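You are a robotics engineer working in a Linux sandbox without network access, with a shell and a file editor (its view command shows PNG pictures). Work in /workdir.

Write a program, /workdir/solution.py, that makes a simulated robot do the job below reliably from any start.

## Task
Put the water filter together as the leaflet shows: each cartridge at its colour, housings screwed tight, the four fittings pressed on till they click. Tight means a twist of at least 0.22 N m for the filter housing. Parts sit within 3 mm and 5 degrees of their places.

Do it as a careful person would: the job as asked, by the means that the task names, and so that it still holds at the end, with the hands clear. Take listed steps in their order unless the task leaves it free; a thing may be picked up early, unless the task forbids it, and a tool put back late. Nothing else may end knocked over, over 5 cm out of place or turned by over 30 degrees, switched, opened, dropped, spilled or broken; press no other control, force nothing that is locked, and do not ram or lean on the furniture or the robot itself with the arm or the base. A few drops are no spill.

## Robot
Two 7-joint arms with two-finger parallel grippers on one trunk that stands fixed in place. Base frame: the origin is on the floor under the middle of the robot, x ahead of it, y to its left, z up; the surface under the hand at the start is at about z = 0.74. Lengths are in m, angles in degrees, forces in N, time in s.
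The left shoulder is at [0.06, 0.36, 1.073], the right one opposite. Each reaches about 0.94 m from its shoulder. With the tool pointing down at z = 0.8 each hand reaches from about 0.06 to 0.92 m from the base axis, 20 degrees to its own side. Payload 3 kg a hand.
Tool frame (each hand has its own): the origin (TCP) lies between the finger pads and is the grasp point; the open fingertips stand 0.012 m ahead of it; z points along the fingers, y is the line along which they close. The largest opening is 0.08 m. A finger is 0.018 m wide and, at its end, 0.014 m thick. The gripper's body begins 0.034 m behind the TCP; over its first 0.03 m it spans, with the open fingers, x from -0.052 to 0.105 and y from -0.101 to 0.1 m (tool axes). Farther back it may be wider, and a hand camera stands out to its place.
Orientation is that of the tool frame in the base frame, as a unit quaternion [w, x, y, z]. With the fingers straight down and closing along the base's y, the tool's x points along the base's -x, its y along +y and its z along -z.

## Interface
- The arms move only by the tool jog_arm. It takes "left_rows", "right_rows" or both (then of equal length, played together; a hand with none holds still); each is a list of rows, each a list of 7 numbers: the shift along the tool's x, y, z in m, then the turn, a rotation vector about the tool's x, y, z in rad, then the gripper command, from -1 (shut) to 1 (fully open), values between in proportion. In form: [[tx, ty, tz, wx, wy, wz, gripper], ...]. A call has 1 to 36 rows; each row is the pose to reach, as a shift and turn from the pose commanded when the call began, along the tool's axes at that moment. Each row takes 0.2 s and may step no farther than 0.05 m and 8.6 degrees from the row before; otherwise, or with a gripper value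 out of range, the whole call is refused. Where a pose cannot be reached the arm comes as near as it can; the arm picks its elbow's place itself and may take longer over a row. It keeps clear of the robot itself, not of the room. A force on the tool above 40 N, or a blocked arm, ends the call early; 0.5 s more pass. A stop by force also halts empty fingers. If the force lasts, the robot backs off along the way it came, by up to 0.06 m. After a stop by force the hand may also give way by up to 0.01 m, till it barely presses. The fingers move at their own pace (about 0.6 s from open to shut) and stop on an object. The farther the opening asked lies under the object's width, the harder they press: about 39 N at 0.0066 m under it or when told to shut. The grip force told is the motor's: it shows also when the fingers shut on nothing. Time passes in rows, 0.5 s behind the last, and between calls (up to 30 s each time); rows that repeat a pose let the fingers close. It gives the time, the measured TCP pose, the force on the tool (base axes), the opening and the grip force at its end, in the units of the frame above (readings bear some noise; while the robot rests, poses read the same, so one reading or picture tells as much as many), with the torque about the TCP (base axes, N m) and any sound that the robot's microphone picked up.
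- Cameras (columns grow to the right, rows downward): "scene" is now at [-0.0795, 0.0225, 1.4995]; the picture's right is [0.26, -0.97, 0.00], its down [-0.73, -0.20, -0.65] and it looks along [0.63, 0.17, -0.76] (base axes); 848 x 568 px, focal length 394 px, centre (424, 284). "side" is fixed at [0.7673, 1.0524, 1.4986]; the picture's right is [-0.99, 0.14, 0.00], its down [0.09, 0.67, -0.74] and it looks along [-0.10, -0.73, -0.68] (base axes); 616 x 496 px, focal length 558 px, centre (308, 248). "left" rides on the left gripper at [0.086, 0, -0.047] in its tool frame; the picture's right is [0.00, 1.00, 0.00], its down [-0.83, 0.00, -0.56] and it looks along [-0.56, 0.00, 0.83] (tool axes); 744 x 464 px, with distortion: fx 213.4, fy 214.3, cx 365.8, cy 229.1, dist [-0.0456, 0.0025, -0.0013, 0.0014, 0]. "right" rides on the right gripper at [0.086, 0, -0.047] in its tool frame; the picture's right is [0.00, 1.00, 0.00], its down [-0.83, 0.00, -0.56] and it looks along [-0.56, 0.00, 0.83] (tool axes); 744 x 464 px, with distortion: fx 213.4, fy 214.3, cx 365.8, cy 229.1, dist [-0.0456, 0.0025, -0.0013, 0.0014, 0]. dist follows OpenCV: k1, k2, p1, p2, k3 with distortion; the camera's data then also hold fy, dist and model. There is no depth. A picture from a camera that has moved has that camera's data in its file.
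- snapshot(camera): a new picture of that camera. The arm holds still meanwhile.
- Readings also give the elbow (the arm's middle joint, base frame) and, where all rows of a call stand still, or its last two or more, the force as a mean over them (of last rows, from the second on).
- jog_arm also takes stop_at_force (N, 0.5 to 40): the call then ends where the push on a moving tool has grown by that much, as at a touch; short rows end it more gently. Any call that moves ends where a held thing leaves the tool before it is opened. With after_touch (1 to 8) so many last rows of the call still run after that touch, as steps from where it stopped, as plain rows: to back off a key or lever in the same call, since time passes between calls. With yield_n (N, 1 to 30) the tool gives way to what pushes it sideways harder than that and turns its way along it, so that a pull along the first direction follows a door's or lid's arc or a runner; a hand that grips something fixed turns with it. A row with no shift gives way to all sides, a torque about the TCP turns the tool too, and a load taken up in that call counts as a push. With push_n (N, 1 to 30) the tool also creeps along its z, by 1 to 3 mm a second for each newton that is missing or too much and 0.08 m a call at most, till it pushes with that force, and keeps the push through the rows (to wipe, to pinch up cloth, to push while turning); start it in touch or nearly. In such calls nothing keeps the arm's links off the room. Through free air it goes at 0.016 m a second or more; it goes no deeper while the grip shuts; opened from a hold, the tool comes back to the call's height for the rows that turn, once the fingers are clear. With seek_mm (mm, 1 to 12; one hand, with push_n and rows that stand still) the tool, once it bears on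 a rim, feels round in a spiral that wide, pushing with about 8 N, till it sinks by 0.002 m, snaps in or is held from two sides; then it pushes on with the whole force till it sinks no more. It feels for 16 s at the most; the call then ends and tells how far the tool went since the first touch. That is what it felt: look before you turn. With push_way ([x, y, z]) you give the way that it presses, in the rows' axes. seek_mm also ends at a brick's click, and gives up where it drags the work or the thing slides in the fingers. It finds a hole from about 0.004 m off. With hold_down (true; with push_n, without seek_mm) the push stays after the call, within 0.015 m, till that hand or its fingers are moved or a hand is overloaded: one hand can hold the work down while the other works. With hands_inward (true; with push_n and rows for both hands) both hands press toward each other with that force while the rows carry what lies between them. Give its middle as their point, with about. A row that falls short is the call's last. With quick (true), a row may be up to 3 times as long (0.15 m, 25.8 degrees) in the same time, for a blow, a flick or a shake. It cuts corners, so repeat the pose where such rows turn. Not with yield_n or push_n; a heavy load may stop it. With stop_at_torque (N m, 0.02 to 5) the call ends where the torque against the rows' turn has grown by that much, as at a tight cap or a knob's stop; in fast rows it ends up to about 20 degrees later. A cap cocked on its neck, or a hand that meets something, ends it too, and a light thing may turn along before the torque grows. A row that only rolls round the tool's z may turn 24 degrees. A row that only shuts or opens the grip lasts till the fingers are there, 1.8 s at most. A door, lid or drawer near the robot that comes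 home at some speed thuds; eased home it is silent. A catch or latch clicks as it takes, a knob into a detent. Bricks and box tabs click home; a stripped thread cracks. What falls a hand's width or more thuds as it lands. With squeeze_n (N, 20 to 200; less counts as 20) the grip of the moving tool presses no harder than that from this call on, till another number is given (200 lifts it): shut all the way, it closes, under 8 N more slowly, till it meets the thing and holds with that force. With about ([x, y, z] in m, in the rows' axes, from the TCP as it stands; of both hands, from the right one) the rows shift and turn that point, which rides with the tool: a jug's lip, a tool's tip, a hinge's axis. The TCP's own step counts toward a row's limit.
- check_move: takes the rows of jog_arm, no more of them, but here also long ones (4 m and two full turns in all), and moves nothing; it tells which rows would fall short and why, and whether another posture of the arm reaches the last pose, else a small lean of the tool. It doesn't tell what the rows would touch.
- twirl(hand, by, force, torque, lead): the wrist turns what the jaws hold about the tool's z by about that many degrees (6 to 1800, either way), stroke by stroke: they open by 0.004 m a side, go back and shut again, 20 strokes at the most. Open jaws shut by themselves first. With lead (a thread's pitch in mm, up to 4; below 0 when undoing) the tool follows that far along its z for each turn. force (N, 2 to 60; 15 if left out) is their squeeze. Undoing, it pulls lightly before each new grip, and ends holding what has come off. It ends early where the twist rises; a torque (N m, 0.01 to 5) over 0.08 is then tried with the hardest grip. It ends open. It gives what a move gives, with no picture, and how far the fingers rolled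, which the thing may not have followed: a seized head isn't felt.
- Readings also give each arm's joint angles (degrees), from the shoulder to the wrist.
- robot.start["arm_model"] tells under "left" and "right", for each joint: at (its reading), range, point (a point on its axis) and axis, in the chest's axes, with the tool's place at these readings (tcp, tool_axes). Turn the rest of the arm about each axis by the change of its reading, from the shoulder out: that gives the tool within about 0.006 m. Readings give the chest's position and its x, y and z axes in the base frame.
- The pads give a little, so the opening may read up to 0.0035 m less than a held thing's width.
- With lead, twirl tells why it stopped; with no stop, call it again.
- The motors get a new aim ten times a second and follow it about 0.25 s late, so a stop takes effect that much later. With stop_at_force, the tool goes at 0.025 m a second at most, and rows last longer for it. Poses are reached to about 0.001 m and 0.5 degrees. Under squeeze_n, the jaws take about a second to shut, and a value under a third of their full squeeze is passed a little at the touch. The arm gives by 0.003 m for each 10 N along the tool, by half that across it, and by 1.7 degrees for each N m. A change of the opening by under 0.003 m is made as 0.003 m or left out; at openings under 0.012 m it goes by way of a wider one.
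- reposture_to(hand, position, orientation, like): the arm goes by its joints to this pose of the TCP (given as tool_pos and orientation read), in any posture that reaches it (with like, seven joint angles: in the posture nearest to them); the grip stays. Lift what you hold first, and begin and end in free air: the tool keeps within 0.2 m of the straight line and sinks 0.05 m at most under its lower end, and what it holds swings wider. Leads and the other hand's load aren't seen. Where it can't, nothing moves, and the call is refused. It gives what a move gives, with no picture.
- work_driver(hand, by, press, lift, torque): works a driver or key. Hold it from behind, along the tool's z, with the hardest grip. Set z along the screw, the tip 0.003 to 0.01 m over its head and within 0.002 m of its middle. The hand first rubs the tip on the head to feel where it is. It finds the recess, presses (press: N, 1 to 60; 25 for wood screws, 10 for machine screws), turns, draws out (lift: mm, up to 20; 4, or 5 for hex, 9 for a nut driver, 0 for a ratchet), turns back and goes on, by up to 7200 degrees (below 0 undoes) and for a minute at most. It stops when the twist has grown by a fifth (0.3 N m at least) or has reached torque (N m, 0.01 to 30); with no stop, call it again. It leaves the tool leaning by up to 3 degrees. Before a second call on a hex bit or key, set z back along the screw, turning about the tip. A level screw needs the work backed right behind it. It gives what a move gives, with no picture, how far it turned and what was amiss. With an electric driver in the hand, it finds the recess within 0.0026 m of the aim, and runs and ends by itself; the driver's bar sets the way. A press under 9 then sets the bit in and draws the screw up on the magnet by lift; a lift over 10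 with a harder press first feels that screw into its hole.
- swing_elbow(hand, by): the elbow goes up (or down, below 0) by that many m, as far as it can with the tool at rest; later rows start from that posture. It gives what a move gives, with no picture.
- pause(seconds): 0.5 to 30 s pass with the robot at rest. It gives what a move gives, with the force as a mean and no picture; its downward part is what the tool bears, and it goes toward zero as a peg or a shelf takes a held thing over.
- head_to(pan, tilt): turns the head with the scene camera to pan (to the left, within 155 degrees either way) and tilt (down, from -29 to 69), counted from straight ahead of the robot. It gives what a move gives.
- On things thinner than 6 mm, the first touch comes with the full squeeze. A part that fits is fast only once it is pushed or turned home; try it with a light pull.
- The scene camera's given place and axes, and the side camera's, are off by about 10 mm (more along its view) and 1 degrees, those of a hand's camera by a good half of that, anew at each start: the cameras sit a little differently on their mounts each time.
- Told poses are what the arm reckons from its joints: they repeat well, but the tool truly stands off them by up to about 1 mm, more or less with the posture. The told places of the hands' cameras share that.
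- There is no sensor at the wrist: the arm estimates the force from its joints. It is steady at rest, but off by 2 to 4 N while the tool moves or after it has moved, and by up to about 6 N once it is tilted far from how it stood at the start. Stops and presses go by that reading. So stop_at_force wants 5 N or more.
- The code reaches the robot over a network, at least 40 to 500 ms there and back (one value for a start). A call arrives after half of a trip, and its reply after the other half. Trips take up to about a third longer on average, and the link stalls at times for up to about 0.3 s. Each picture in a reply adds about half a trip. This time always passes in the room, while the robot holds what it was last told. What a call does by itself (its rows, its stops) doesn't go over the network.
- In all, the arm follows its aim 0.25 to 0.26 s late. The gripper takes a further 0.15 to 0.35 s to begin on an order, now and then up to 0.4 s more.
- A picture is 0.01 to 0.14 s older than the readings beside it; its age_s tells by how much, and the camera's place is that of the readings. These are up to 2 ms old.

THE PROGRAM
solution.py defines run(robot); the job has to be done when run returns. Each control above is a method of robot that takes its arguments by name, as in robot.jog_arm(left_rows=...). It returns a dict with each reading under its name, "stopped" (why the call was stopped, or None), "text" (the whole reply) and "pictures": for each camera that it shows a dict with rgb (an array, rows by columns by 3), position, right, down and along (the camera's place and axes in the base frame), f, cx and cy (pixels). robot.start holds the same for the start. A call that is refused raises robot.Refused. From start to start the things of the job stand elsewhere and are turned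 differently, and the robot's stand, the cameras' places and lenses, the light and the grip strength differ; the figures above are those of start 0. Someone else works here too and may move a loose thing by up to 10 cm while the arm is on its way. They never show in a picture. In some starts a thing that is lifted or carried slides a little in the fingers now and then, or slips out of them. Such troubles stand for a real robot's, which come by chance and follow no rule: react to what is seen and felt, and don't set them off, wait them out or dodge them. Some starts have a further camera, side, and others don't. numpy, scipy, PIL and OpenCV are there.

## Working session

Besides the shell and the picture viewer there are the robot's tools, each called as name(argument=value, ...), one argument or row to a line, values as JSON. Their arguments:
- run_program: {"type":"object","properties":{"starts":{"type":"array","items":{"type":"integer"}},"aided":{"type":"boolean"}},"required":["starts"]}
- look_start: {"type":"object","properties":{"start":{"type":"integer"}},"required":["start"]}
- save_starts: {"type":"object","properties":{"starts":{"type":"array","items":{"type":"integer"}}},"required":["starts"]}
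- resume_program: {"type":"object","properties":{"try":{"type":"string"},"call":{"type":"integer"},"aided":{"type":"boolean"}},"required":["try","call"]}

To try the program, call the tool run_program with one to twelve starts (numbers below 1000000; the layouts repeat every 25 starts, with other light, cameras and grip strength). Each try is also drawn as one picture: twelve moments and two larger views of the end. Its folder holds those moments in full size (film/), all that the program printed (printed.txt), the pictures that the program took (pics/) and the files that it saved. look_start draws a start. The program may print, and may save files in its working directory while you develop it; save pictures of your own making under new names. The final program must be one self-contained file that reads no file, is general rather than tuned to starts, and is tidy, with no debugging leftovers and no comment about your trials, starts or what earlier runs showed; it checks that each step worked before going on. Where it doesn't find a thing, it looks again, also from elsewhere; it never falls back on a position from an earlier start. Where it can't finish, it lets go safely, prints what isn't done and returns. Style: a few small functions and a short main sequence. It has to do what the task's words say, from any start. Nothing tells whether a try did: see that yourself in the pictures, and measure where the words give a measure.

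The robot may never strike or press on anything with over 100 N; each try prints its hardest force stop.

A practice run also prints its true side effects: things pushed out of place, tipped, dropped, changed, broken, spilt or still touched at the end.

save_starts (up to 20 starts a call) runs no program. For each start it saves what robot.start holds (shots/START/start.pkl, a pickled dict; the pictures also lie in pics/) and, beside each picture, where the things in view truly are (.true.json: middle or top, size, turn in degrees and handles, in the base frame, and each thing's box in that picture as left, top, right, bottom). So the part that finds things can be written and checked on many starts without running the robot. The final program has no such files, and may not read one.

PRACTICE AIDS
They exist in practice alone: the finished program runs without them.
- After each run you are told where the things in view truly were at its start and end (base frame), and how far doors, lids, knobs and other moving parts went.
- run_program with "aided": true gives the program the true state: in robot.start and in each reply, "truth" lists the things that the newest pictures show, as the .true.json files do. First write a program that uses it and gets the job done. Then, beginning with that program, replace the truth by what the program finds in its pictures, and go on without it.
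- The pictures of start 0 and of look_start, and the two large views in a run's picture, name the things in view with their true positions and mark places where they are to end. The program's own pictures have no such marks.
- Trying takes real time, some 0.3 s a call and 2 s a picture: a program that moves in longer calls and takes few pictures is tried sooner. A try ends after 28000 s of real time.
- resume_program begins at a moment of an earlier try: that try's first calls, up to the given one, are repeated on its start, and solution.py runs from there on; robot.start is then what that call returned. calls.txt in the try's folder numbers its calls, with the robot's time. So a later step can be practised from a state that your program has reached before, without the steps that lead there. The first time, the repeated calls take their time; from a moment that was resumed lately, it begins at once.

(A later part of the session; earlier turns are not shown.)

```bash
cd /workdir; cat src/c_plan.py
```

```text
# ---------------------------------------------------------------- what is known

TABLE = 0.74
PEDESTAL = 0.016  # the height of the discs that the seals are laid out on


@dataclass(eq=False)
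class Part:
    kind: Kind
    place: np.ndarray = None  # where it was last seen or left
    home: np.ndarray = None  # where it was laid out
    seat: list = None
    lost: bool = False
    touched: bool = False
    fitted: bool = False  # it sits in its seat
    done: bool = False


@dataclass
class Load:
    """The part in the hand, with its origin and axes in the tool's frame and the width of the grip."""
    part: Part
    origin: np.ndarray
    axes: np.ndarray
    width: float

    def place(self, arm):
        axes = arm.axes @ self.axes
        tilt = Rotation.align_vectors([axes[:, 2]], [UP])[0]
        yaw = bearing(tilt.inv().apply(axes[:, 0]))
        return np.array([*arm.position + arm.axes @ self.origin, yaw, *tilt.as_rotvec(degrees=True)[:2]])

    def pose_for(self, place):
        pose = pose_of(place[:3], place_axes(place) @ self.axes.T)
        return pose - [*tool_axes(pose) @ self.origin, 0, 0]


class Job:
    """The arm, its camera and the scene.

    `bench` is the base's first place, which tells where the leaflets and the table's edge are.
    `clarity` is the support that the base has in this camera's pictures.
    `mishaps` lists poses that have been of no use for the part in hand, each with what another try costs,
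    and `spent` the places where it has been laid down.
    """

    def __init__(self, robot):
        self.robot, self.arm, self.mount = robot, Arm(robot, "left"), np.zeros(6)
        self.parts, self.table = [Part(kind) for kind, _ in sum(LEAFLET, [])], TABLE
        self.base = self.bench = self.load = None
        self.board, self.mishaps, self.spent, self.clarity = Part(BOARD), [], [], 0

    def look(self):
        return View(self.robot.snapshot(camera="left")["pictures"]["left"], self.arm, self.mount)

    def over_base(self, pose):
        return np.array([*placed(np.array(pose[:3]), self.base), self.base[3] + pose[3], pose[4]])

    def seat(self, part):
        return np.array([*self.over_base([*part.seat, 0]), 0])

    def free_seats(self, part):
        taken = [other.seat for other in self.parts if other is not part]
        return [seat for kind, seat in sum(LEAFLET, []) if kind is part.kind and seat not in taken]

    def target(self, part):
        """Where the hand lets a part go: a seal is laid on top of its collar."""
        return self.seat(part) + [0, 0, SEAL.entry * (part.kind is SEAL), 0, 0, 0]

    def holder(self, kind):
        return placed(np.array([FITTINGS[kind], 0, 0]), self.board.place)

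    def socket(self, part):
        """Where a fitting can stand between two grips: the spout loose in its port, others in the stopper's holder."""
        return placed(np.r_[OUTLET, 0.002], self.base) if part.kind is SPOUT else self.holder(STOPPER)

    def loose(self, but=None):
        return [part for part in self.parts
                if part is not but and part.place is not None and not (part.fitted or part.lost)]

    def posts(self, but):
        """Upright cylinders (x, y, radius, top) round the base, the boards and all parts but one."""
        posts = posts_of(BASE, self.base) + [(x, y, 0.018, z) for x, y, z in placed(CORNERS, self.base)]
        for x, y in {(x, y) for _, (x, y, _, _) in sum(LEAFLET, [])} - {but and tuple(but.seat[:2])}:
            posts.append((*placed(np.array([x, y, 0]), self.base)[:2], 0.0105 if y else 0.027, self.base[2] + 0.015))
        for part in self.parts:
            if part.kind.rest and part.home is not None:
                posts.append((*part.home[:2], 0.042, self.table + 0.008))
                posts += [(*part.home[:2], 0.0285, self.table + PEDESTAL)] * (part.touched and part.kind is SEAL)
                posts += [(*part.home[:2], 0.0105, self.table + 0.022)] * part.kind.stemmed
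            if part.fitted:
                posts += posts_of(part.kind, self.seat(part))
        return posts + [post for part in self.loose(but) for post in posts_of(part.kind, part.place)]


def posts_of(kind, place):
    lean = abs(np.sin(np.radians(tilt_of(place))))
    return [(x, y, radius, z + radius * lean) for offset, radius, top in kind.posts for x, y, z in
            placed(np.linspace([offset, 0, top], [offset, 0, 0], 1 + int(lean * top / 0.008)), place)]


# ---------------------------------------------------------------- planning

AZIMUTHS = np.arange(-180, 180, 10)
RELEASE = 0.005  # how much the jaws open to let a part go
PINCH = 0.008  # how far ahead of the TCP a part turns between the pads
LINK = 0.053  # radius of the wrist's links
UPPER_ARM, FOREARM = 0.3266, 0.3928


def hand_at(poses, points):
    return poses[:, None, :3] + points @ tool_axes(poses).swapaxes(1, 2)


def links_at(arm, poses):
    """Points in the last links of the arm: first the wrist, last the forearm, which bulges to one side."""
    along, tcp = tool_axes(poses)[:, :, 2], poses[:, :3]
    flange = tcp - 0.207 * along
    side = unit(np.cross(arm.shoulder - flange, along))
    wrist = flange + 0.088 * np.cross(along, side)
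    forearm = wrist + 0.11 * unit(arm.shoulder - wrist)
    return np.stack([wrist, flange, tcp - 0.14 * along, wrist + 0.085 * side, forearm, forearm + 0.075 * side], 1)


def wrist_bends(arm, poses, wrists):
    """The sine of how far the hand bends down from the forearm; the wrist hardly bends the other way."""
    line = wrists - arm.shoulder
    span = np.linalg.norm(line, axis=1, keepdims=True)
    slope = np.arccos(np.minimum((span ** 2 + FOREARM ** 2 - UPPER_ARM ** 2) / (2 * span * FOREARM), 1))
    under = unit(np.cross(line, np.cross(line, UP))) * np.cos(slope) - unit(line) * np.sin(slope)
    return (tool_axes(poses)[:, :, 2] * under).sum(1)


def clearance(job, points, posts):
    """Least distance of each set of points from the table and from upright cylinders."""
    least = (points[..., 2] - job.table).min(-1)
    for x, y, radius, top in posts:
        out, over = np.hypot(points[..., 0] - x, points[..., 1] - y) - radius, points[..., 2] - top
        distance = np.where((out > 0) & (over > 0), np.hypot(out, over), np.maximum(out, over))
        least = np.minimum(least, distance.min(-1))
    return least


def leaflet_costs(job, poses):
    """Keeps the hand off the leaflets behind the base: one stands upright, the one at the inlet end leans back."""
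    points = np.concatenate([poses[:, None, :3], hand_at(poses, BODY[::3]), links_at(job.arm, poses)], 1)
    x, y, z = np.moveaxis((points - job.bench[:3]) @ place_axes(job.bench), -1, 0)
    room = np.maximum(y + 0.1 - 0.06 * np.abs(x) + 0.7 * z * (x > 0.05), z - 0.235)
    room[:, -6:] -= LINK
    return np.maximum(np.minimum(room[:, 0] - 0.042, 0.02) - room.min(1), 0) ** 2 * 1e4


def pose_costs(job, poses, part, width):
    """How awkward each pose is with this part: little room, little reach to spare, much lean."""
    shoulder, links = job.arm.shoulder, links_at(job.arm, poses)
    posts = [post for post in job.posts(part) if np.linalg.norm(post[:2] - poses[0, :2]) < 0.35]
    room = np.minimum.reduce([clearance(job, hand_at(poses, BODY), posts), clearance(job, links, posts) - LINK,
                              2.5 * clearance(job, hand_at(poses, finger_points(width)), posts) + 0.004])
    spare = UPPER_ARM + FOREARM - np.linalg.norm(links[:, 0] - shoulder, axis=1)
    bend, lean = wrist_bends(job.arm, poses, links[:, 0]), np.abs(poses[:, 4])
    roll = np.abs(wrapped(poses[:, 3] - bearing(poses[:, :3] - shoulder) + 45))
    costs = (np.maximum(0.025 - room, 0) ** 2 * 2e4 + np.maximum(0.02 - spare, 0) * 100 + np.maximum(0.2 - bend, 0) * 100
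             + leaflet_costs(job, poses) + lean / 25 + roll / 200 + np.maximum(roll - 120, 0) / 10)
    for pose, cost in job.mishaps:
        costs[(np.abs(wrapped(poses - pose)) < [0.007, 0.007, 0.007, 15, 12]).all(1)] += cost
    return np.where((room > 0.002) & (spare > 0.001) & (bend > -0.15) & (roll + lean / 2 < 160), costs, np.inf)


def in_hand(grip):
    """The origin and the axes that a part has in the tool's frame with a grip."""
    axes = (tool_axes(np.r_[0, 0, 0, grip[:2]]) @ turned(UP * np.radians(grip[6]))).T
    return -axes @ grip[2:5], axes


def grasp_poses(places, grip):
    """The poses for a grip on a part at these places, and by how much the level jaws miss its slant."""
    axes, hand = place_axes(places), in_hand(grip)[1].T
    poses = pose_of(places[..., :3] + axes @ (grip[2:5] + PINCH * hand[:, 2]), axes @ hand)
    poses[..., :3] -= PINCH * tool_axes(poses)[..., 2]
    return poses, np.abs(axes[..., 2, :] @ hand[:, 1])


def grip_costs(job, part, place, play=None, swings=(0,)):
    """The cost of each grip on a part at a place, and by how much the part counts as turned for it."""
    kind, play, ways = part.kind, play or part.kind.play_at(place), part.kind.all_grips
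    turns = np.array(swings) if kind.keyed else AZIMUTHS + bearing(place[4:]) - place[3]
    places = np.array([kind.spun(place, turn) if turn else place for turn in turns])
    poses, slants = map(np.array, zip(*(grasp_poses(places, grip) for grip in ways)))
    costs = np.where((slants < 0.35) & (np.abs(poses[..., 4]) < 60), 100 * slants ** 2 + ways[:, 7:], np.inf)
    for width in set(ways[np.isfinite(costs).any(1), 5]):
        fair = np.isfinite(costs) & (ways[:, 5:6] == width)
        costs[fair] += pose_costs(job, poses[fair], part, width + play)
    costs += kind.keyed * np.abs(turns) / 10
    costs += (kind is SEAL) * 1500 * (poses[..., 2].max(1, keepdims=True) - poses[..., 2])  # a tipped ring is freest on top
    return costs.min(1), turns[costs.argmin(1)]


def spare_places(job, part):
    """Where a part can be set down to be gripped anew: in a socket, or where another part was."""
    kind, lying, posts = part.kind, tilt_of(part.place) > 45, job.posts(part)
    places = [np.r_[job.socket(part), yaw, 0, 0] for yaw in (AZIMUTHS if kind.keyed else [0]) if kind.stemmed]
    for other in job.parts:
        if other.touched and other.kind in ((HOUSING, *CARTRIDGES.values()) if kind is SPOUT else (SEAL, HOUSING)):
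            level = job.table + PEDESTAL * (other.kind is SEAL)
            for posture in kind.resting([level], [0] * (not kind.stemmed) + [90 + 4 * (kind is SPOUT)] * bool(lying), 30):
                place = posture + [*other.home[:2], 0, 0, 0, 0]
                free = clearance(job, kind.cloud(place) * [1, 1, 0] + UP * (level + 0.004), posts) > 0.003
                if free and not any(np.allclose(place, spot) for spot in job.spent):
                    places.append(place)
    return places


def both_ends(part):
    """The place of a lying cylinder, and the one with its ends changed over."""
    place = part.place
    return place, np.r_[placed(part.kind.posts[0][2] * UP, place), 0, place[4:] * (1 - 180 / tilt_of(place))]


@dataclass
class Plan:
    grip: np.ndarray
    pick_turn: float
    spot: np.ndarray  # where the part goes; None for its seat
    put_turn: float

    def pick(self, part):
        return grasp_poses(part.kind.spun(part.place, self.pick_turn), self.grip)[0]

    def put(self, job, part):
        place = job.target(part) if self.spot is None else self.spot
        if self.spot is not None and part.kind.stemmed and upright(place):
            place = np.r_[job.socket(part), place[3:]]
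        return place + [0, 0, 0, self.put_turn, 0, 0]


def plan(job, part):
    """Chooses the grip, and where the part goes with it: to its seat, or to a place on the way there."""
    kind = part.kind
    if kind in CARTRIDGES.values() and not upright(part.place):  # its ends are alike
        part.place = min(both_ends(part), key=lambda end: grip_costs(job, part, end)[0][:len(kind.grips)].min())
    swings = range(-20, 21, 5) if kind is SPOUT and upright(part.place) else [0]  # the jaws turn it as they shut
    pick, pick_turns = grip_costs(job, part, part.place, swings=swings)
    if kind is SEAL and tilt_of(part.place) < 10 and np.isfinite(pick[0]):
        pick[1:] = np.inf
    puts, spots = [grip_costs(job, part, job.target(part), RELEASE)], [None]
    if kind is SPOUT:
        puts[0][0][len(kind.grips):] = np.inf  # it is pressed on by its top
    if (pick + puts[0][0]).min() > 14 and kind is not SEAL:
        spots += spare_places(job, part)
        puts += [grip_costs(job, part, spot) for spot in spots[1:]]
    put, put_turns = np.swapaxes(puts, 0, 1)
    onward = np.r_[0, np.full(len(spots) - 1, np.inf)]
    for _ in range(2):
        onward = np.minimum(onward, 6 + (put + (put + onward[:, None]).min(0)).min(1))
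    costs = pick + put + onward[:, None]
    spot, grip = np.unravel_index(costs.argmin(), costs.shape)
    if np.isinf(costs.min()):
        raise NoRoom("the hand finds no room")
    return Plan(kind.all_grips[grip], pick_turns[grip], spots[spot], put_turns[spot, grip])


def shift_cost(job, part, shift):
    """How awkward it is to shift a lying part: things in its way, little room or reach there, the table's edge."""
    posts, cloud = job.posts(part), part.kind.cloud(part.place)
    moved, middle = (cloud + np.outer([0.5, 1], shift)[:, None]).reshape(-1, 1, 3), cloud.mean(0) + shift
    return (min(grip_costs(job, part, part.place + [*shift, 0, 0, 0])[0].min(), 30)
            - 3000 * np.minimum(clearance(job, moved + 0.002 * UP, posts), 0).mean()
            - 500 * clearance(job, moved * [1, 1, 0] + (job.table + 0.03) * UP, posts).mean()
            + 400 * max(np.linalg.norm((middle - job.arm.shoulder)[:2]) - 0.7, 0)
            + 400 * max((middle - job.bench[:3]) @ heading(job.bench[3] + 90) - 0.15, 0))


def plan_nudge(job, part):
    """The first and last pose of the shut fingertips, which push a lying part from behind or draw it by its top."""
    cloud, strokes = part.kind.cloud(part.place), []
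    crest, floor = cloud[cloud[:, 2] > cloud[:, 2].max() - 0.002].mean(0), cloud[:, 2].min()
    hands = np.array([[0, 0, 0, azimuth, pitch] for azimuth in AZIMUTHS for pitch in LEANS[::2]], float)
    hands[:, :3] -= 0.012 * tool_axes(hands)[:, :, 2]
    for way in heading(AZIMUTHS[::3]):
        behind = np.r_[(crest - way * (((crest - cloud) @ way).max() + 0.016))[:2], floor + 0.006]
        cost, shift = shift_cost(job, part, 0.035 * way), np.r_[0.042 * way, 0, 0]
        on_top = 30 if floor > job.table + 0.004 else 4  # a board would come along
        for tip, extra in ((behind, 0), (crest - 0.005 * way - 0.002 * UP, on_top)):
            poses = hands + [*tip, 0, 0]
            costs = sum(pose_costs(job, ends, part, 0) for ends in (poses, poses + shift)) / 2 + np.abs(poses[:, 4]) / 8
            strokes.append((cost + extra + costs.min(), poses[costs.argmin()], shift))
    cost, pose, shift = min(strokes, key=lambda stroke: stroke[0])
    if np.isinf(cost):
        raise Trouble("the fingertips find no room")
    return pose, pose + shift


def safe_heights(job, way):
    """The least height of each pose: a load is carried low, an empty hand goes over everything."""
    load, points = job.load, np.vstack([BODY[::2], finger_points(job.arm.width)])
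    if not load:
        return way[:, 2] + job.table + 0.17 - hand_at(way, points)[..., 2].min(1)
    points = hand_at(way, np.vstack([points, load.origin + load.part.kind.cloud(np.zeros(6)) @ load.axes.T]))
    girth = np.r_[np.zeros(points.shape[1]), [LINK] * 6]
    x, y, z = np.moveaxis(np.concatenate([points, links_at(job.arm, way)], 1), -1, 0)
    ground = np.full(z.shape, job.table + 0.004)
    for post_x, post_y, radius, top in job.posts(load.part):
        ground[(np.hypot(x - post_x, y - post_y) < radius + girth + 0.012) & (ground < top)] = top
    gap = 0.02 if load.part.kind.rest else 0.04  # a tall part may slide far down in the jaws
    return way[:, 2] + (ground + gap + girth - z).max(1)


def course(job, *corners):
    """Poses through these corners that pass over all that stands on the way, and the cost of going there."""
    start, goal, steps = corners[0], corners[-1], np.abs(np.diff(corners, axis=0))
    marks = np.cumsum([0, *np.hypot(*steps.T[:2]) + 0.002 * steps[:, 3:].sum(1) + 1e-6])
    length = marks[-1]
    shares = np.linspace(0, 1, int(length / 0.01) + 2)
    way = np.transpose([np.interp(shares * length, marks, column) for column in np.transpose(corners)])
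    heights = safe_heights(job, way)
    heights[[0, -1]] = np.maximum(heights[[0, -1]], [start[2], goal[2]])
    way[:, 2] = (heights - 2 * length * np.abs(shares - shares[:, None])).max(1)
    if job.bench is None:
        return way, 0
    edge = np.maximum((way[:, :3] - job.bench[:3]) @ heading(job.bench[3] + 90) - 0.09, 0) * bool(job.load)
    return way, length * np.mean((way[:, 2] - job.table) ** 2 + 3 * edge ** 2 + 0.0015 * leaflet_costs(job, way))


def detours(job, start, goal):
    """Bends that a course may take: none, one aside, or two along the front of the base, far from the table's edge."""
    def bend(point):
        before, after = np.linalg.norm((point - start[:3])[:2]), np.linalg.norm((goal[:3] - point)[:2])
        return np.r_[point, (after * start + before * goal)[3:] / (before + after)]

    yield []
    if job.bench is not None:
        yield from ([bend(start[:3] + 0.1 * heading(job.bench[3] + turn))] for turn in range(0, 181, 30))
    if job.load:
        ends = np.clip((np.array([start[:3], goal[:3]]) - job.base[:3]) @ heading(job.base[3]), -0.24, 0.24)
        for y in (0.072, 0.085, 0.1, 0.115):
            lane = [bend(placed(np.array([x, y, 0]), job.base)) for x in ends]
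            yield lane
            yield [np.r_[pose[:3], wrapped(job.base[3] - 90), pose[4]] for pose in lane]


def steer(job, goal):
    """Goes to a pose, round or over whatever stands on the way."""
    arm = job.arm
    start, goal = arm.pose, arm.unwound(goal)
    pace = dict(speed=0.1, spin=30, roughly=True) if job.load else dict(roughly=True)
    if np.abs(goal - start) @ [1, 1, 0, 0.002, 0.002] > 0.02:
        way, _ = min((course(job, start, *bends, goal) for bends in detours(job, start, goal)), key=lambda pair: pair[1])
        if way[0, 2] > start[2] + 0.002:
            arm.go(way[0], **pace)
        arm.go(*way, **pace)
    if np.abs(goal - arm.pose).max() > 0.0005:
        arm.go(goal, **pace)


def travel(job, goal):
    """Steers to a pose, and unwinds the arm where its joints are near their ends."""
    arm = job.arm
    if not job.load and np.abs(arm.joints[:5:2]).max() > 110:
        arm.untwist()
    steer(job, goal)
    if arm.short and arm.cramped:
        arm.untwist()
        steer(job, goal)
```

```bash
cd /workdir; cat src/e_steps.py; cat dev/log.py
```

```text
# ---------------------------------------------------------------- taking and putting

# Offsets (ahead, sideways) at which a seat is felt for; a part is known less well along the jaws than between them.
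FEELERS = set(itertools.product(np.arange(-5, 6) * 0.0015, np.arange(-2, 3) * 0.0013))


def approach(job, part):
    """Comes down over a part, looking on the way; searches or plans anew if it is not where it was."""
    for _ in range(5):
        known, searched = part.place, part.lost
        if part.lost and part.touched:
            hunt(job, part)
        elif part.lost:
            survey(job, [])  # its neighbours may have been moved with it
        sure = searched and np.linalg.norm((part.place - known)[:3]) < 0.004
        way, known = plan(job, part), part.place
        job.arm.jaws = (way.grip[5] + part.kind.play_at(known)) / 0.04 - 1
        for height in (0.11, 0.045):
            travel(job, lifted(way.pick(part), height))
            view = job.look()
            seen = follow(job, part, view) or sure
            shift = np.linalg.norm((part.place - known)[:4] * [1, 1, 1, 0.0005])
            part.lost = not seen or (shift > 0.02 and not part.touched)
            if part.lost or shift > 0.008:
                break
            for other in job.loose(part):
                if height > 0.1 and not other.kind.rest and np.linalg.norm((other.place - known)[:2]) < 0.2:
                    follow(job, other, view)
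        else:
            return way
    raise Trouble("it does not stay in one place")


def take(job, part, way):
    """Grips a part and lifts it clear."""
    arm, pose = job.arm, way.pick(part)
    arm.go(lifted(pose, 0.035))
    part.touched = True
    job.mishaps.append((pose, 8 if upright(part.place) else np.inf))
    if arm.move(lifted(pose, 0.004), speed=0.025, stop_at_force=8):
        thin = part.kind is SEAL or (part.kind is SPOUT and not upright(part.place))
        arm.move(lifted(pose, -0.003 * thin), speed=0.006, stop_at_force=8)
    if arm.position[2] > pose[2] + 0.0025:
        raise Trouble("the fingers met something")
    origin, axes = in_hand(way.grip)
    origin += (pose[:3] - arm.position) @ arm.axes * [1, 0, 1]
    if not -0.003 < arm.grip(0, squeeze_n=20 if part.kind is SEAL else 200) - way.grip[5] < 0.002:
        raise Trouble("the grip missed")
    job.mishaps.pop()
    part.place = part.kind.spun(part.place, way.pick_turn)
    job.load, arm.clicked = Load(part, origin, axes, arm.width), False
    arm.go(lifted(pose, 0.02), speed=0.03)


def align(job, part, way):
    """Carries the load low to the front of the base, then over where it goes; gives the pose that it will have there."""
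    def goal():
        return job.load.pose_for(way.put(job, part))

    def in_line():
        view = job.look()
        if way.spot is not None and part.kind.stemmed:
            sight(job, job.board, [uncovered(job, view)], [job.board.place])
        return sight_load(job, view) & (not on_base or view.eye[2] < job.base[2] + 0.04 or sight_base(job, view))

    on_base = way.put(job, part)[2] > job.base[2] - 0.001
    if on_base and part.kind is not SEAL:
        porch = goal() + [*(0.064 + part.kind.posts[0][1] - part.seat[1]) * heading(job.base[3] + 90), 0, 0]
        porch[2] = safe_heights(job, porch[None])[0]
        travel(job, porch)
        in_line()
    for _ in range(5):
        travel(job, lifted(goal(), 0.014 + (part.kind.entry if way.spot is None else 0.014) * (part.kind is not SEAL)))
        if in_line():
            return goal()
    raise Trouble("it does not come into line")


def press(arm, pose, force, speed=0.008):
    """Pushes down on a pose till the force is there; gives the height that is left over it."""
    arm.move(lifted(pose, -0.004 - force / 1500), speed=speed, stop_at_force=force)
    if not arm.stopped:
        arm.go(lifted(pose, 0.002))
    elif "force" not in arm.stopped and not arm.clicked:
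        raise Trouble(arm.stopped)
    return arm.position[2] - pose[2]


def feel(arm, home, force, slack, count):
    """Lowers the load till it is within the slack of home; gives the pose, or None.

    At a rim it feels round about, lightly so that nothing creeps in the jaws, and closer where the rim gives way.
    """
    height, lefts, middle = arm.position[2] - home[2], {}, np.zeros(2)
    while len(lefts) < count + 8 * middle.any():
        spot = min(sorted(FEELERS - set(lefts), reverse=True), key=lambda spot: np.hypot(*(spot - middle) * [1, 1.7]))
        pose = home + np.r_[spot @ heading(home[3] + np.array([0, 90])), 0, 0]
        arm.go(lifted(pose, height), speed=0.05)
        left = press(arm, pose, 5, 0.005) if lefts else None
        if not lefts or left < np.median(list(lefts.values())) - 0.0004:
            left = press(arm, pose, force, 0.012)
            if left < slack:
                return pose
            middle = np.array(spot) if left < min(lefts.values(), default=0) else middle
        lefts[spot], height = left, max(left + 0.005, 0.019)
        arm.go(lifted(arm.pose, height - left), speed=0.05)


def feel_in(job, part, way, force, slack):
    """Brings the load into line and lowers it; where it does not go in, looks again."""
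    for count in (13, 21, 45):
        pose = feel(job.arm, align(job, part, way), force, slack, count)
        if pose is not None:
            return pose
    raise Trouble("it does not go in")


def let_go(job, play=RELEASE, rise=0.04):
    arm, load = job.arm, job.load
    arm.grip(max(arm.width, load.width if load else 0) + play)
    if load:
        load.part.place, job.load = load.place(arm), None
    arm.go(lifted(arm.pose, rise), speed=0.08, roughly=True)


def set_down(job, part, way):
    """Lowers the load to a place where it stands or lies by itself, and lets it go."""
    feel_in(job, part, way, 8, 0.008 if part.kind.stemmed and upright(way.spot) else 0.02)
    let_go(job, 0.01)
    part.place = way.put(job, part)
    if not upright(part.place):
        part.lost = True  # it may have rolled
        job.spent.append(way.spot)


def nudge(job, part):
    """Shifts a part that no grip fits towards more room."""
    arm, (start, end) = job.arm, plan_nudge(job, part)
    arm.grip(0)
    travel(job, lifted(start, 0.045))
    arm.move(start, speed=0.015, stop_at_force=6)
    depth = arm.position[2] - start[2] - 0.002 * bool(arm.stopped)
    arm.move(lifted(start, depth), lifted(end, depth), speed=0.02, stop_at_force=20)
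    arm.go(lifted(arm.pose, 0.03), speed=0.02, roughly=True)
    part.place, part.lost = part.place + [*(end - start) / 2, 0], True
    job.mishaps.append((start, 15))
    face_base(job, part)


def back_off(job, part):
    """After a mishap: puts back what the hand still holds, or lets go and rises, and the part has to be found anew."""
    arm, load = job.arm, job.load
    if load and "left the tool" not in arm.stopped and arm.width > 0.002:
        with contextlib.suppress(Trouble):
            arm.go(lifted(arm.pose, 0.02), speed=0.05, roughly=True)
            travel(job, lifted(load.pose_for(part.place), 0.03))
            feel(arm, load.pose_for(part.place), 8, 0.008, 13)
    part.lost = True
    with contextlib.suppress(Trouble):
        let_go(job, 0.01, 0.06)


# ---------------------------------------------------------------- the leaflet's steps

def sight_seal(job, part):
    """How the seal lies on its collar."""
    job.arm.go(job.over_base([*part.seat[:2], 0.046, -90, 0]))
    view = job.look()
    sight_base(job, view)
    views, seat = [view.without(view.fingers)], job.seat(part)
    places = [refine(views, SEAL.shape, seat + [0, 0, height, 0, 0, 0], [0.004, 0.004, 0.004, 0, 10, 10],
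                     (12, 8, 6, 4, 2, 1.5, 1.5)) for height in (0.002, 0.012)]
    scores = support(views, SEAL.shape, places)
    place = places[scores.argmax()]
    if scores.max() < 0.15 or np.linalg.norm((place - seat)[:2]) > 0.01:
        raise Trouble("it is not on its collar")
    return place


def fit_seal(job, part, way):
    job.arm.move(align(job, part, way), speed=0.012, stop_at_force=8)
    let_go(job, SEAL.play, 0.025)
    strip_down(job, part)


def caught(job, part):
    """Whether a seal that has fallen lies on a free collar, which then becomes its seat."""
    for seat in job.free_seats(part):
        if np.linalg.norm(placed(np.array(seat[:3]), job.base)[:2] - part.place[:2]) < 0.007:
            part.seat = seat
            return True
    return False


def strip_down(job, part):
    """Levels a seal that lies on its collar and strips it down with the fingertips."""
    arm = job.arm
    arm.jaws = 0.042 / 0.04 - 1
    ring = sight_seal(job, part)
    for _ in range(4):
        turn = wrapped(2 * (bearing(ring[4:]) - job.base[3] + 90)) / 2 * (tilt_of(ring) > 3)
        pose = job.over_base([*part.seat[:2], 0.0163, np.clip(turn, -58, 58) - 90, 0])
        for width, height in ((0.042, 0.01), (0.051, 0)):
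            arm.go(lifted(pose, 0.028))
            arm.grip(width)
            left = press(arm, lifted(pose, height), 32, 0.01)
        arm.go(lifted(pose, 0.028))
        ring = sight_seal(job, part)
        if left < 0.0018 and ring[2] < job.seat(part)[2] + 0.002 and tilt_of(ring) < 4:
            return
    raise Trouble("it does not go down the collar")


def fit_cartridge(job, part, way):
    feel_in(job, part, way, 32, 0.004)
    let_go(job, 0.01)
    views = itertools.chain([face_base(job, part)], views_round(job, job.seat(part), 0.21, 2))
    if not any(match(job, part.kind, [view], job.seat(part))[0] > 0.15 for view in views):
        raise Trouble("it is not in its seat")


def fit_housing(job, part, way):
    feel_in(job, part, way, 8, 0.0135)
    let_go(job, 0.013, 0.012)


def clasp(job, part, height, azimuth):
    """Shuts the jaws on a housing that stands on the base."""
    arm = job.arm
    arm.grip(0.068)
    arm.go(job.over_base([*part.seat[:2], height, azimuth, 0]), spin=110, quick=True)
    if abs(arm.grip(0) - HOUSING.grips[0][5]) > 0.003:
        raise Trouble("the grip missed")


def stroke(job, part, turn, spin):
    """Turns a housing on, pressing so that the base stays put; True if the twist ends the turn."""
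    arm = job.arm
    clasp(job, part, 0.096, -32)
    if spin < 50:
        arm.play([arm.pose] * 3, push_n=10)
    arm.move(arm.pose - [0, 0, 0, turn, 0], spin=spin, push_n=10, stop_at_torque=0.4 if spin < 50 else 0.5)
    return "torque" in arm.stopped


def is_tight(job, part):
    """Whether a short stroke is ended by the twist, or takes the whole base round."""
    yaw = job.base[3]
    if stroke(job, part, 12, 20):
        return True
    let_go(job, 0.012)
    face_base(job, part)
    travel(job, job.over_base([*part.seat[:2], 0.1, -32, 0]))
    return abs(wrapped(job.base[3] - yaw)) > 5


def tighten(job, part):
    """Screws a housing down its two and a half turns, in strokes that fit between its neighbours, till it is tight."""
    job.arm.grip(0.068)
    travel(job, job.over_base([*part.seat[:2], 0.1, -32, 0]))
    for turn, spin in [(116, 100)] * 6 + [(116, 28)] + [(104, 28)] * 4:
        if (stroke(job, part, turn, spin) or turn < 116) and is_tight(job, part):
            if not part.seat[0]:
                draw_nearer(job, part)
            let_go(job, 0.012)
            return True
    clasp(job, part, 0.096, -32)  # it has missed its thread: it is drawn up till that catches
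    job.arm.move(lifted(job.arm.pose, 0.012), speed=0.004, stop_at_force=8)
    let_go(job, 0.012, 0.012)
    return False


def draw_nearer(job, part):
    """Slides the base a little towards the shoulder by its middle housing: fitting the elbow takes a long reach."""
    arm = job.arm
    clasp(job, part, 0.085, -90)
    shift = 0.028 * heading(bearing(arm.shoulder - job.base[:3]))
    arm.go(arm.pose + [*shift, 0, 0], speed=0.02)
    arm.go(arm.pose - [*shift / 28, 0, 0])
    job.base = job.base + [*shift * 26 / 28, 0, 0, 0]


def fit_fitting(job, part, way):
    """Presses a fitting in till it clicks; where the fingers come down too far for that, it grips higher."""
    arm, pose = job.arm, feel_in(job, part, way, 8, 0.008)
    outward = np.r_[heading(bearing(pose[:3] - arm.shoulder)), 0, 0]
    for slant in (0, 0.003, -0.0015):
        for offset in (0.0015, slant):
            if not arm.clicked:
                press(arm, pose + offset * outward, 33)
        if arm.clicked:
            break
        if part.kind is SPOUT:  # it may stand beside its port, and would topple
            arm.go(lifted(arm.pose, 0.03), speed=0.03)
            pose = feel_in(job, part, way, 8, 0.008)
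        else:
            arm.grip(arm.width + RELEASE)
            arm.go(lifted(pose, arm.position[2] - pose[2] + 0.004))
            arm.grip(0)
    let_go(job)
    if not arm.clicked:
        raise Trouble("it has not clicked home")


FITTERS = {SEAL: fit_seal, HOUSING: fit_housing, **dict.fromkeys(CARTRIDGES.values(), fit_cartridge),
           **dict.fromkeys(FITTINGS, fit_fitting)}


def face_base(job, part):
    """Looks from the front where the base now stands."""
    travel(job, job.over_base([0.8 * part.seat[0], 0.07, 0.15, -90, 0]))
    view = job.look()
    sight_base(job, view)
    return view


def bring(job, part):
    """Carries a part to its seat, or to a place on the way there; True once it sits in its seat."""
    if part.lost and part.touched:
        hunt(job, part)
    if part.kind is SEAL and caught(job, part):
        travel(job, lifted(job.over_base([*part.seat[:3], -90, 0]), 0.05))
        strip_down(job, part)
    else:
        try:
            way = approach(job, part)
        except NoRoom:
            return nudge(job, part)
        take(job, part, way)
        if way.spot is not None:
            return set_down(job, part, way)
        FITTERS[part.kind](job, part, way)
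    part.fitted = True
    return True


def persist(job, step, part):
    """Repeats a step till it has worked, and backs off after each mishap."""
    patience, job.mishaps, job.spent = 16, [], []
    while patience > 0:
        patience -= 1
        try:
            if step(job, part):
                return
        except Trouble as trouble:
            print(f"{part.kind.name}: {trouble}")
            patience -= 4 * isinstance(trouble, NotFound)
            back_off(job, part)
            face_base(job, part)
    raise Trouble(f"the {part.kind.name} could not be fitted")


def install(job, part):
    persist(job, bring, part)
    if part.kind is HOUSING:
        persist(job, tighten, part)
        face_base(job, part)
    part.done = True


def in_order(job):
    """The parts step by step, each with its seat; within a step, those in front go first."""
    for step in LEAFLET:
        kinds, front = [kind for kind, _ in step], placed(np.array([-0.1, 0.3, 0]), job.base)
        for _ in step:
            part = min((part for part in job.parts if part.kind in kinds and not part.seat),
                       key=lambda part: np.linalg.norm(part.place[:3] - front))
            part.seat = job.free_seats(part)[0]
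            yield part


def run(robot):
    other, job = Arm(robot, "right"), Job(robot)
    try:
        other.move(lifted(other.pose, 0.08))
        other.move(np.array([0.35, -0.4, 1.15, 0, 0]))
        survey(job, calibrate(job))
        for part in in_order(job):
            install(job, part)
    except Trouble as trouble:
        print(f"Stopped: {trouble}. Not done:", ", ".join(part.kind.name for part in job.parts if not part.done))
    with contextlib.suppress(Trouble):
        travel(job, OVERVIEWS[0])

# ================= development logging (not part of the final program)
import pickle, functools, traceback, time
np.set_printoptions(precision=4, suppress=True, linewidth=200)
_L = open('log.txt', 'w'); _V = open('views.pkl', 'wb'); _S = dict(n=0, snaps=[], truth=None, job=None, clock=0, seen={}, part=None)
def log(*a): print('%4d %4.0f' % (_S['n'], _S['clock']), *a, file=_L, flush=True)
def r3(x, k=3): return np.round(np.asarray(x, float), k).tolist()
def pl(p): return '[%.4f %.4f %.4f %.0f %.0f %.0f]' % tuple(p)
class _R:
    def __init__(s, r): s.r, s.start, s.Refused = r, r.start, r.Refused
    def __getattr__(s, k):
        def f(**kw):
            o = getattr(s.r, k)(**kw); _S['n'] += 1; _S['clock'] = o.get('clock', _S['clock']); _S['last'] = o
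            h = [l for l in o.get('text', '').splitlines() if l.startswith('heard')]
            st = (o.get('stopped') or '').split('hand): ')[-1]
            if h or (st and not ('stop_at_force' in kw and 'changed' in st) and 'torque' not in st): log('  !!', {a: b for a, b in kw.items() if 'rows' not in a}, st[:40], h, r3(o.get('left_tool_pos', [])), o.get('left_ft_force'), o.get('left_gripper_width'))
            return o
        return f
NAMES = {'seal': 'housing seal', 'housing': 'filter housing', 'yellow cartridge': 'sediment', 'black cartridge': 'carbon', 'green cartridge': 'mineral', 'base': 'filter base'}
CEN = {'elbow': [.0055, 0, .018], 'spout': [.0165, 0, .054], 'base': [-.004, 0, -.009], 'seal': [0, 0, 0], 'housing': [0, 0, .054], 'stopper': [0, 0, .0135], 'knob': [0, 0, .0095]}
def true_of(kind, p):
    T = [t for t in _S['truth'] or [] if NAMES.get(kind.name, kind.name) in t['name']]
    if not T: return ''
    c = placed(np.array(CEN.get(kind.name, [0, 0, .045])), p)
    t = min(T, key=lambda t: np.linalg.norm(t['centre'] - c))
    return 'err %s%s tilt %s' % (r3((c - t['centre']) * 1000, 1), ' yaw %.1f' % wrapped(p[3] - t['yaw'] - (180 if kind is BASE else 270)) if kind.keyed else '', t['tilt'])
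_look = Job.look
def _look2(job):
    v = _look(job); o = _S['last']; _S['job'] = job; _S['truth'] = o.get('truth'); v.n = _S['n']; P = _S['part']
    pickle.dump(dict(o['pictures']['left'], rgb=cv2.imencode('.png', o['pictures']['left']['rgb'])[1], board=job.board.place, n=_S['n'], tool=(job.arm.position, job.arm.axes), w=job.arm.width, truth=o.get('truth'), mount=job.mount.copy(), base=job.base, bench=job.bench, part=P and P.kind.name,
                            place=P and P.place, load=job.load.place(job.arm) if job.load else None,
                            parts=[dict(vars(p), kind=p.kind.name) for p in job.parts], held=job.load and dict(vars(job.load), part=job.parts.index(job.load.part))), _V); _V.flush()
    for t in o.get('truth') or []:
        old = _S['seen'].setdefault(t['name'], [])
        if not any(np.linalg.norm(np.array(t['centre']) - c) < .004 for c in old):
            if len(old) >= (3 if 'housing' in t['name'] else 1) and not (P and P.touched and not P.lost and NAMES.get(P.kind.name, P.kind.name) in t['name']):
                log('MOVED', t['name'], t['centre'], t['yaw'], t['tilt'], 'from', min(old, key=lambda c: np.linalg.norm(np.array(t['centre']) - c)))
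            old.append(t['centre'])
    return v
Job.look = _look2
def wrap(name, after=None, before=None):
    f = globals()[name]
    @functools.wraps(f)
    def g(*a, **k):
        if before: before(*a, **k)
        t = time.process_time(); r = f(*a, **k); _S['dt'] = time.process_time() - t
        if after: after(r, *a, **k)
        return r
    globals()[name] = g
    for k in FITTERS:
        if FITTERS[k] is f: FITTERS[k] = g
def _sup(views, kind, p, **k): return r3([support([v.without(v.fingers)], kind.shape_at(p), p, **k)[0] for v in views][-3:], 2)
wrap('calibrate', lambda r, job: log('calibrated', job.mount, pl(job.base), true_of(BASE, job.base), _sup(r, BASE, job.base)))
def _sight(r, job, part, views, guesses, any_posture=False):
    p = part.place if r else guesses[0] if len(guesses) else None
    if p is None: return log('  sight', part.kind.name, 'NONE')
    if part.kind.rest or part is _S['part'] or not r or not _S['part']: log('  sight', part.kind.name, 'ok' if r else 'NO', pl(p), _sup(views, part.kind, p), true_of(part.kind, p) if part.kind is not BOARD else '')
wrap('sight', _sight)
wrap('follow_spout', lambda r, job, part, v, port: log('  spout', r, port, pl(part.place), _sup([v], SPOUT, part.place), true_of(SPOUT, part.place)))
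wrap('sight_base', lambda r, job, v: log('  base', 'ok' if r else 'SHIFTED', r3(job.base[:4], 4), _sup([uncovered(job, v)], BASE, job.base, least_seen=.3), true_of(BASE, job.base)))
wrap('plan', lambda r, job, part: log('  plan', r3(r.grip), 'pick', r3(r.pick(part)[3:], 0), r.spot is not None and pl(r.spot), 'swing %.0f' % r.pick_turn if part.kind.keyed else '', '%.0fs' % _S['dt']))
wrap('press', lambda r, arm, pose, force, *a: log('  press', force, 'left %.1f' % (r * 1000)))
wrap('feel', lambda r, arm, home, *a: log('  felt NOTHING') if r is None else np.abs(r - home).max() > 1e-5 and log('  felt at', r3([1000 * (r - home)[:3] @ heading(home[3] + t) for t in (0, 90)], 1)))
wrap('caught', lambda r, job, part: r and log('CAUGHT', part.seat))
_untw = Arm.untwist
def _untw2(arm): log('UNTWIST', arm.joints); _untw(arm); log('   now', arm.joints, r3(arm.pose))
Arm.untwist = _untw2
_play0 = Arm.play
def _play1(arm, poses, **k):
    _play0(arm, poses, **k); _S['jm'] = np.maximum(_S.get('jm', 0), np.abs(arm.joints))
    if arm.short: log('SHORT', traceback.extract_stack()[-5].name, traceback.extract_stack()[-6].name, r3(arm.pose, 2), 'for', r3(poses[-1], 2), r3(arm.joints, 0), [l for l in _S['last']['text'].splitlines() if 'out of reach' in l][0].split('can: ')[-1].replace(' (1 is at the shoulder)', '')[-90:])
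Arm.play = _play1
wrap('plan_nudge', lambda r, job, part: log('  NUDGE', r3(r[0]), r3((r[1] - r[0])[:2]), '%.0fs' % _S['dt']))
wrap('bore_shown', lambda r, job, end: log('  bore %.2f' % r))
wrap('in_port', lambda r, job, part, v: r and log('  IN PORT', pl(part.place), true_of(part.kind, part.place)))
wrap('survey', None, lambda *a: log('SURVEY'))
wrap('take', lambda r, job, part, way: log('  taken', job.load.width, job.arm.width, 'dz %.1f' % (1000 * (job.load.origin - in_hand(way.grip)[0])[2])))
wrap('tighten', lambda r, *a: log('  tight', r, _S.pop('turn', 0)))
wrap('sight_seal', lambda r, job, part: log('  ring', r3((r - job.seat(part))[:3] * 1000, 1), r3(r[4:], 0), true_of(SEAL, r)))
wrap('sight_load', lambda r, job, v: log('  load', 'ok' if r else 'SLID', _S['before'], job.arm.width, '' if r else pl(job.load.place(job.arm)) + true_of(job.load.part.kind, job.load.place(job.arm))),
     lambda job, v: _S.update(before=(r3(support([v], job.load.part.kind.shape, job.load.place(job.arm), least_seen=.4), 2), true_of(job.load.part.kind, job.load.place(job.arm)))))
wrap('hunt', lambda r, job, part: log('  found', pl(part.place), '%.0fs' % _S['dt']), lambda job, part: log('HUNT', part.kind.name))
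wrap('back_off', None, lambda job, part: log('TROUBLE', traceback.format_exc().splitlines()[-1][:70]))
wrap('find_base', None, lambda job: log('FIND BASE'))
wrap('install', None, lambda job, part: (_S.update(part=part), log('=====', part.kind.name, part.seat, r3(_S.pop('jm', [0] * 7)[:5:2], 0))))
_install = install
def install(job, part):
    if part.kind.name.split()[-1] in SKIP: return
    try: _install(job, part)
    except Trouble as t: log('GIVEN UP', t); print(part.kind.name, t); part.lost = True; GO_ON or _raise(t)
SKIP = (); GO_ON = False
def _raise(t): raise t
_move = Arm.move
def _move2(arm, *g, **k):
    a = arm.pose; r = _move(arm, *g, **k)
    if 'push_n' in k: _S['turn'] = round(_S.get('turn', 0) + wrapped(a[3] - arm.pose[3]))
    if 'push_n' in k and (k['spin'] < 50 or not r): log('  stroke %.1f z %.4f' % (wrapped(a[3] - arm.pose[3]), arm.position[2]), r, _S['last']['left_ft_torque'][2])
    return r
Arm.move = _move2
_run = run
def restore(robot, d):
    job = Job(robot); job.clarity = .5; job.mount[:] = d['mount']; job.base, job.bench = np.array(d['base']), np.array(d['bench']); job.board.place = None if d.get('board') is None else np.array(d['board']); K = {k.name: k for k, _ in sum(LEAFLET,[])}
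    job.parts = [Part(**{k: K[x] if k == 'kind' else np.array(x) if k in ('place', 'home') and x is not None else x for k, x in p.items() if k != 'dropped'}) for p in d['parts']]
    if d['held']: job.load = Load(**{k: job.parts[x] if k == 'part' else x if k == 'width' else np.array(x) for k, x in d['held'].items()})
    job.arm.jaws = -1 if d['held'] else job.arm.width / .04 - 1
    return job
def run(robot):
    try: _run(_R(robot))
    except Exception: log(traceback.format_exc()); print(traceback.format_exc()[-200:])
    if _S['job']: print('fitted', sum(p.fitted for p in _S['job'].parts))
```

```bash
cd /workdir; cat tmp/t25.py; time python tmp/t25.py 2>&1 | tail -40
```

```text
os_=__import__('os'); os_.environ['PATCH']='0'
exec(open('/workdir/tmp/lib3.py').read())
V=pickle.load(open('/workdir/tmp/VS.pkl','rb'))
for i in (0,2,4,6,57,63,73,74,75,78,82,93,100,119,120,121,124,128,129,132,138,140,142,143):
    r,d,h=V[i]; v=mk(d); arm=FA(d); p=Load(None,h['origin'],h['axes'],.01).place(arm); t=time.time(); q=held_spout(arm,v,p); ah=heading(arm.pose[3])
    T=[t for t in d['truth'] or [] if t['name']=='spout']; e=(placed(CEN,q)-T[0]['centre'])*1000 if T else np.full(3,np.nan)
    print(i,round(abs(h['axes'][1,1]),2),'tip %.1f %.1f %.1f'%(1000*(q-p)[:3]@ah,1000*(q-p)[:3]@heading(arm.pose[3]+90),1000*(q-p)[2]),'err %.0f %.0f'%(e@ah,e[2]),'%.0fs'%(time.time()-t),end=' | ')
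print()
D=loadrun('053'); d=D[307]; job=mkjob(d); part=[p for p in job.parts if p.kind is SPOUT][0]; part.lost=False
for pl in ([0.3790,0.2595,0.7519,396,82,49],[0.3785,0.2597,0.7485,390,78,45],[0.3785,0.2597,0.7505,390,81.4,47]):
    part.place=np.array(pl); pick,_=grip_costs(job,part,part.place); n=len(SPOUT.grips); print(pick[n:n+60].round(0)[np.isfinite(pick[n:n+60])][:20], SPOUT.all_grips[n:n+60][np.isfinite(pick[n:n+60])][:20,1])
part.place=np.array([0.3790,0.2595,0.7519,396,82,49]); w=plan(job,part); print(w)
0 1.0 tip 2.2 3.0 -3.7 err 0 -1 1s | 2 1.0 tip 12.9 5.8 -0.8 err 2 -6 1s | 4 1.0 tip -2.0 -0.0 2.8 err -5 3 1s | 6 1.0 tip -4.1 0.0 0.5 err 0 -1 1s | 57 1.0 tip 4.3 1.5 -2.2 err -2 -1 1s | 63 1.0 tip 4.2 1.4 -0.2 err -2 -1 1s | 73 1.0 tip -4.2 -0.0 -0.5 err -1 3 1s | 74 1.0 tip -10.9 0.0 -2.8 err 1 2 1s | 75 1.0 tip -10.8 -0.0 -1.8 err 1 3 1s | 78 1.0 tip 2.2 0.0 -2.0 err 3 -2 1s | 82 1.0 tip 2.0 -0.0 0.6 err 0 -0 1s | 93 1.0 tip 2.0 -1.4 -0.4 err -1 1 1s | 100 1.0 tip 0.0 -1.4 0.0 err -1 1 1s | 119 1.0 tip 2.1 -0.0 -0.7 err nan nan 1s | 120 1.0 tip 2.1 -0.0 2.3 err nan nan 1s | 121 1.0 tip 11.0 -1.5 -3.3 err nan nan 1s | 124 1.0 tip 0.0 0.0 0.0 err nan nan 1s | 128 1.0 tip 2.2 -0.0 -2.0 err nan nan 1s | 129 1.0 tip 0.1 -1.5 -1.8 err nan nan 1s | 132 1.0 tip -17.1 -4.3 0.7 err nan nan 1s | 138 1.0 tip 0.0 -1.4 0.0 err nan nan 1s | 140 1.0 tip 0.1 -1.4 -0.3 err nan nan 1s | 142 1.0 tip 2.1 0.0 -0.6 err nan nan 1s | 143 1.0 tip 0.2 -1.4 -1.4 err nan nan 1s | 
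[13.  9. 38. 12.  8. 35.] [ 70.  90. 110.  70.  90. 110.]
[ 9.  5. 16.  9.  6.] [70. 90. 50. 70. 90.]
[12.  8. 41. 11.  7. 38.] [ 70.  90. 110.  70.  90. 110.]
Plan(grip=array([-90.    ,  90.    ,  -0.    ,   0.008 ,   0.025 ,   0.0175,   0.    ,   3.    ]), pick_turn=np.int64(0), spot=array([  0.3786,   0.2595,   0.7519, 390.    ,  81.4064,  47.    ]), put_turn=np.float64(0.0))
real	0m37.677s
user	0m36.050s
sys	0m1.186s
```

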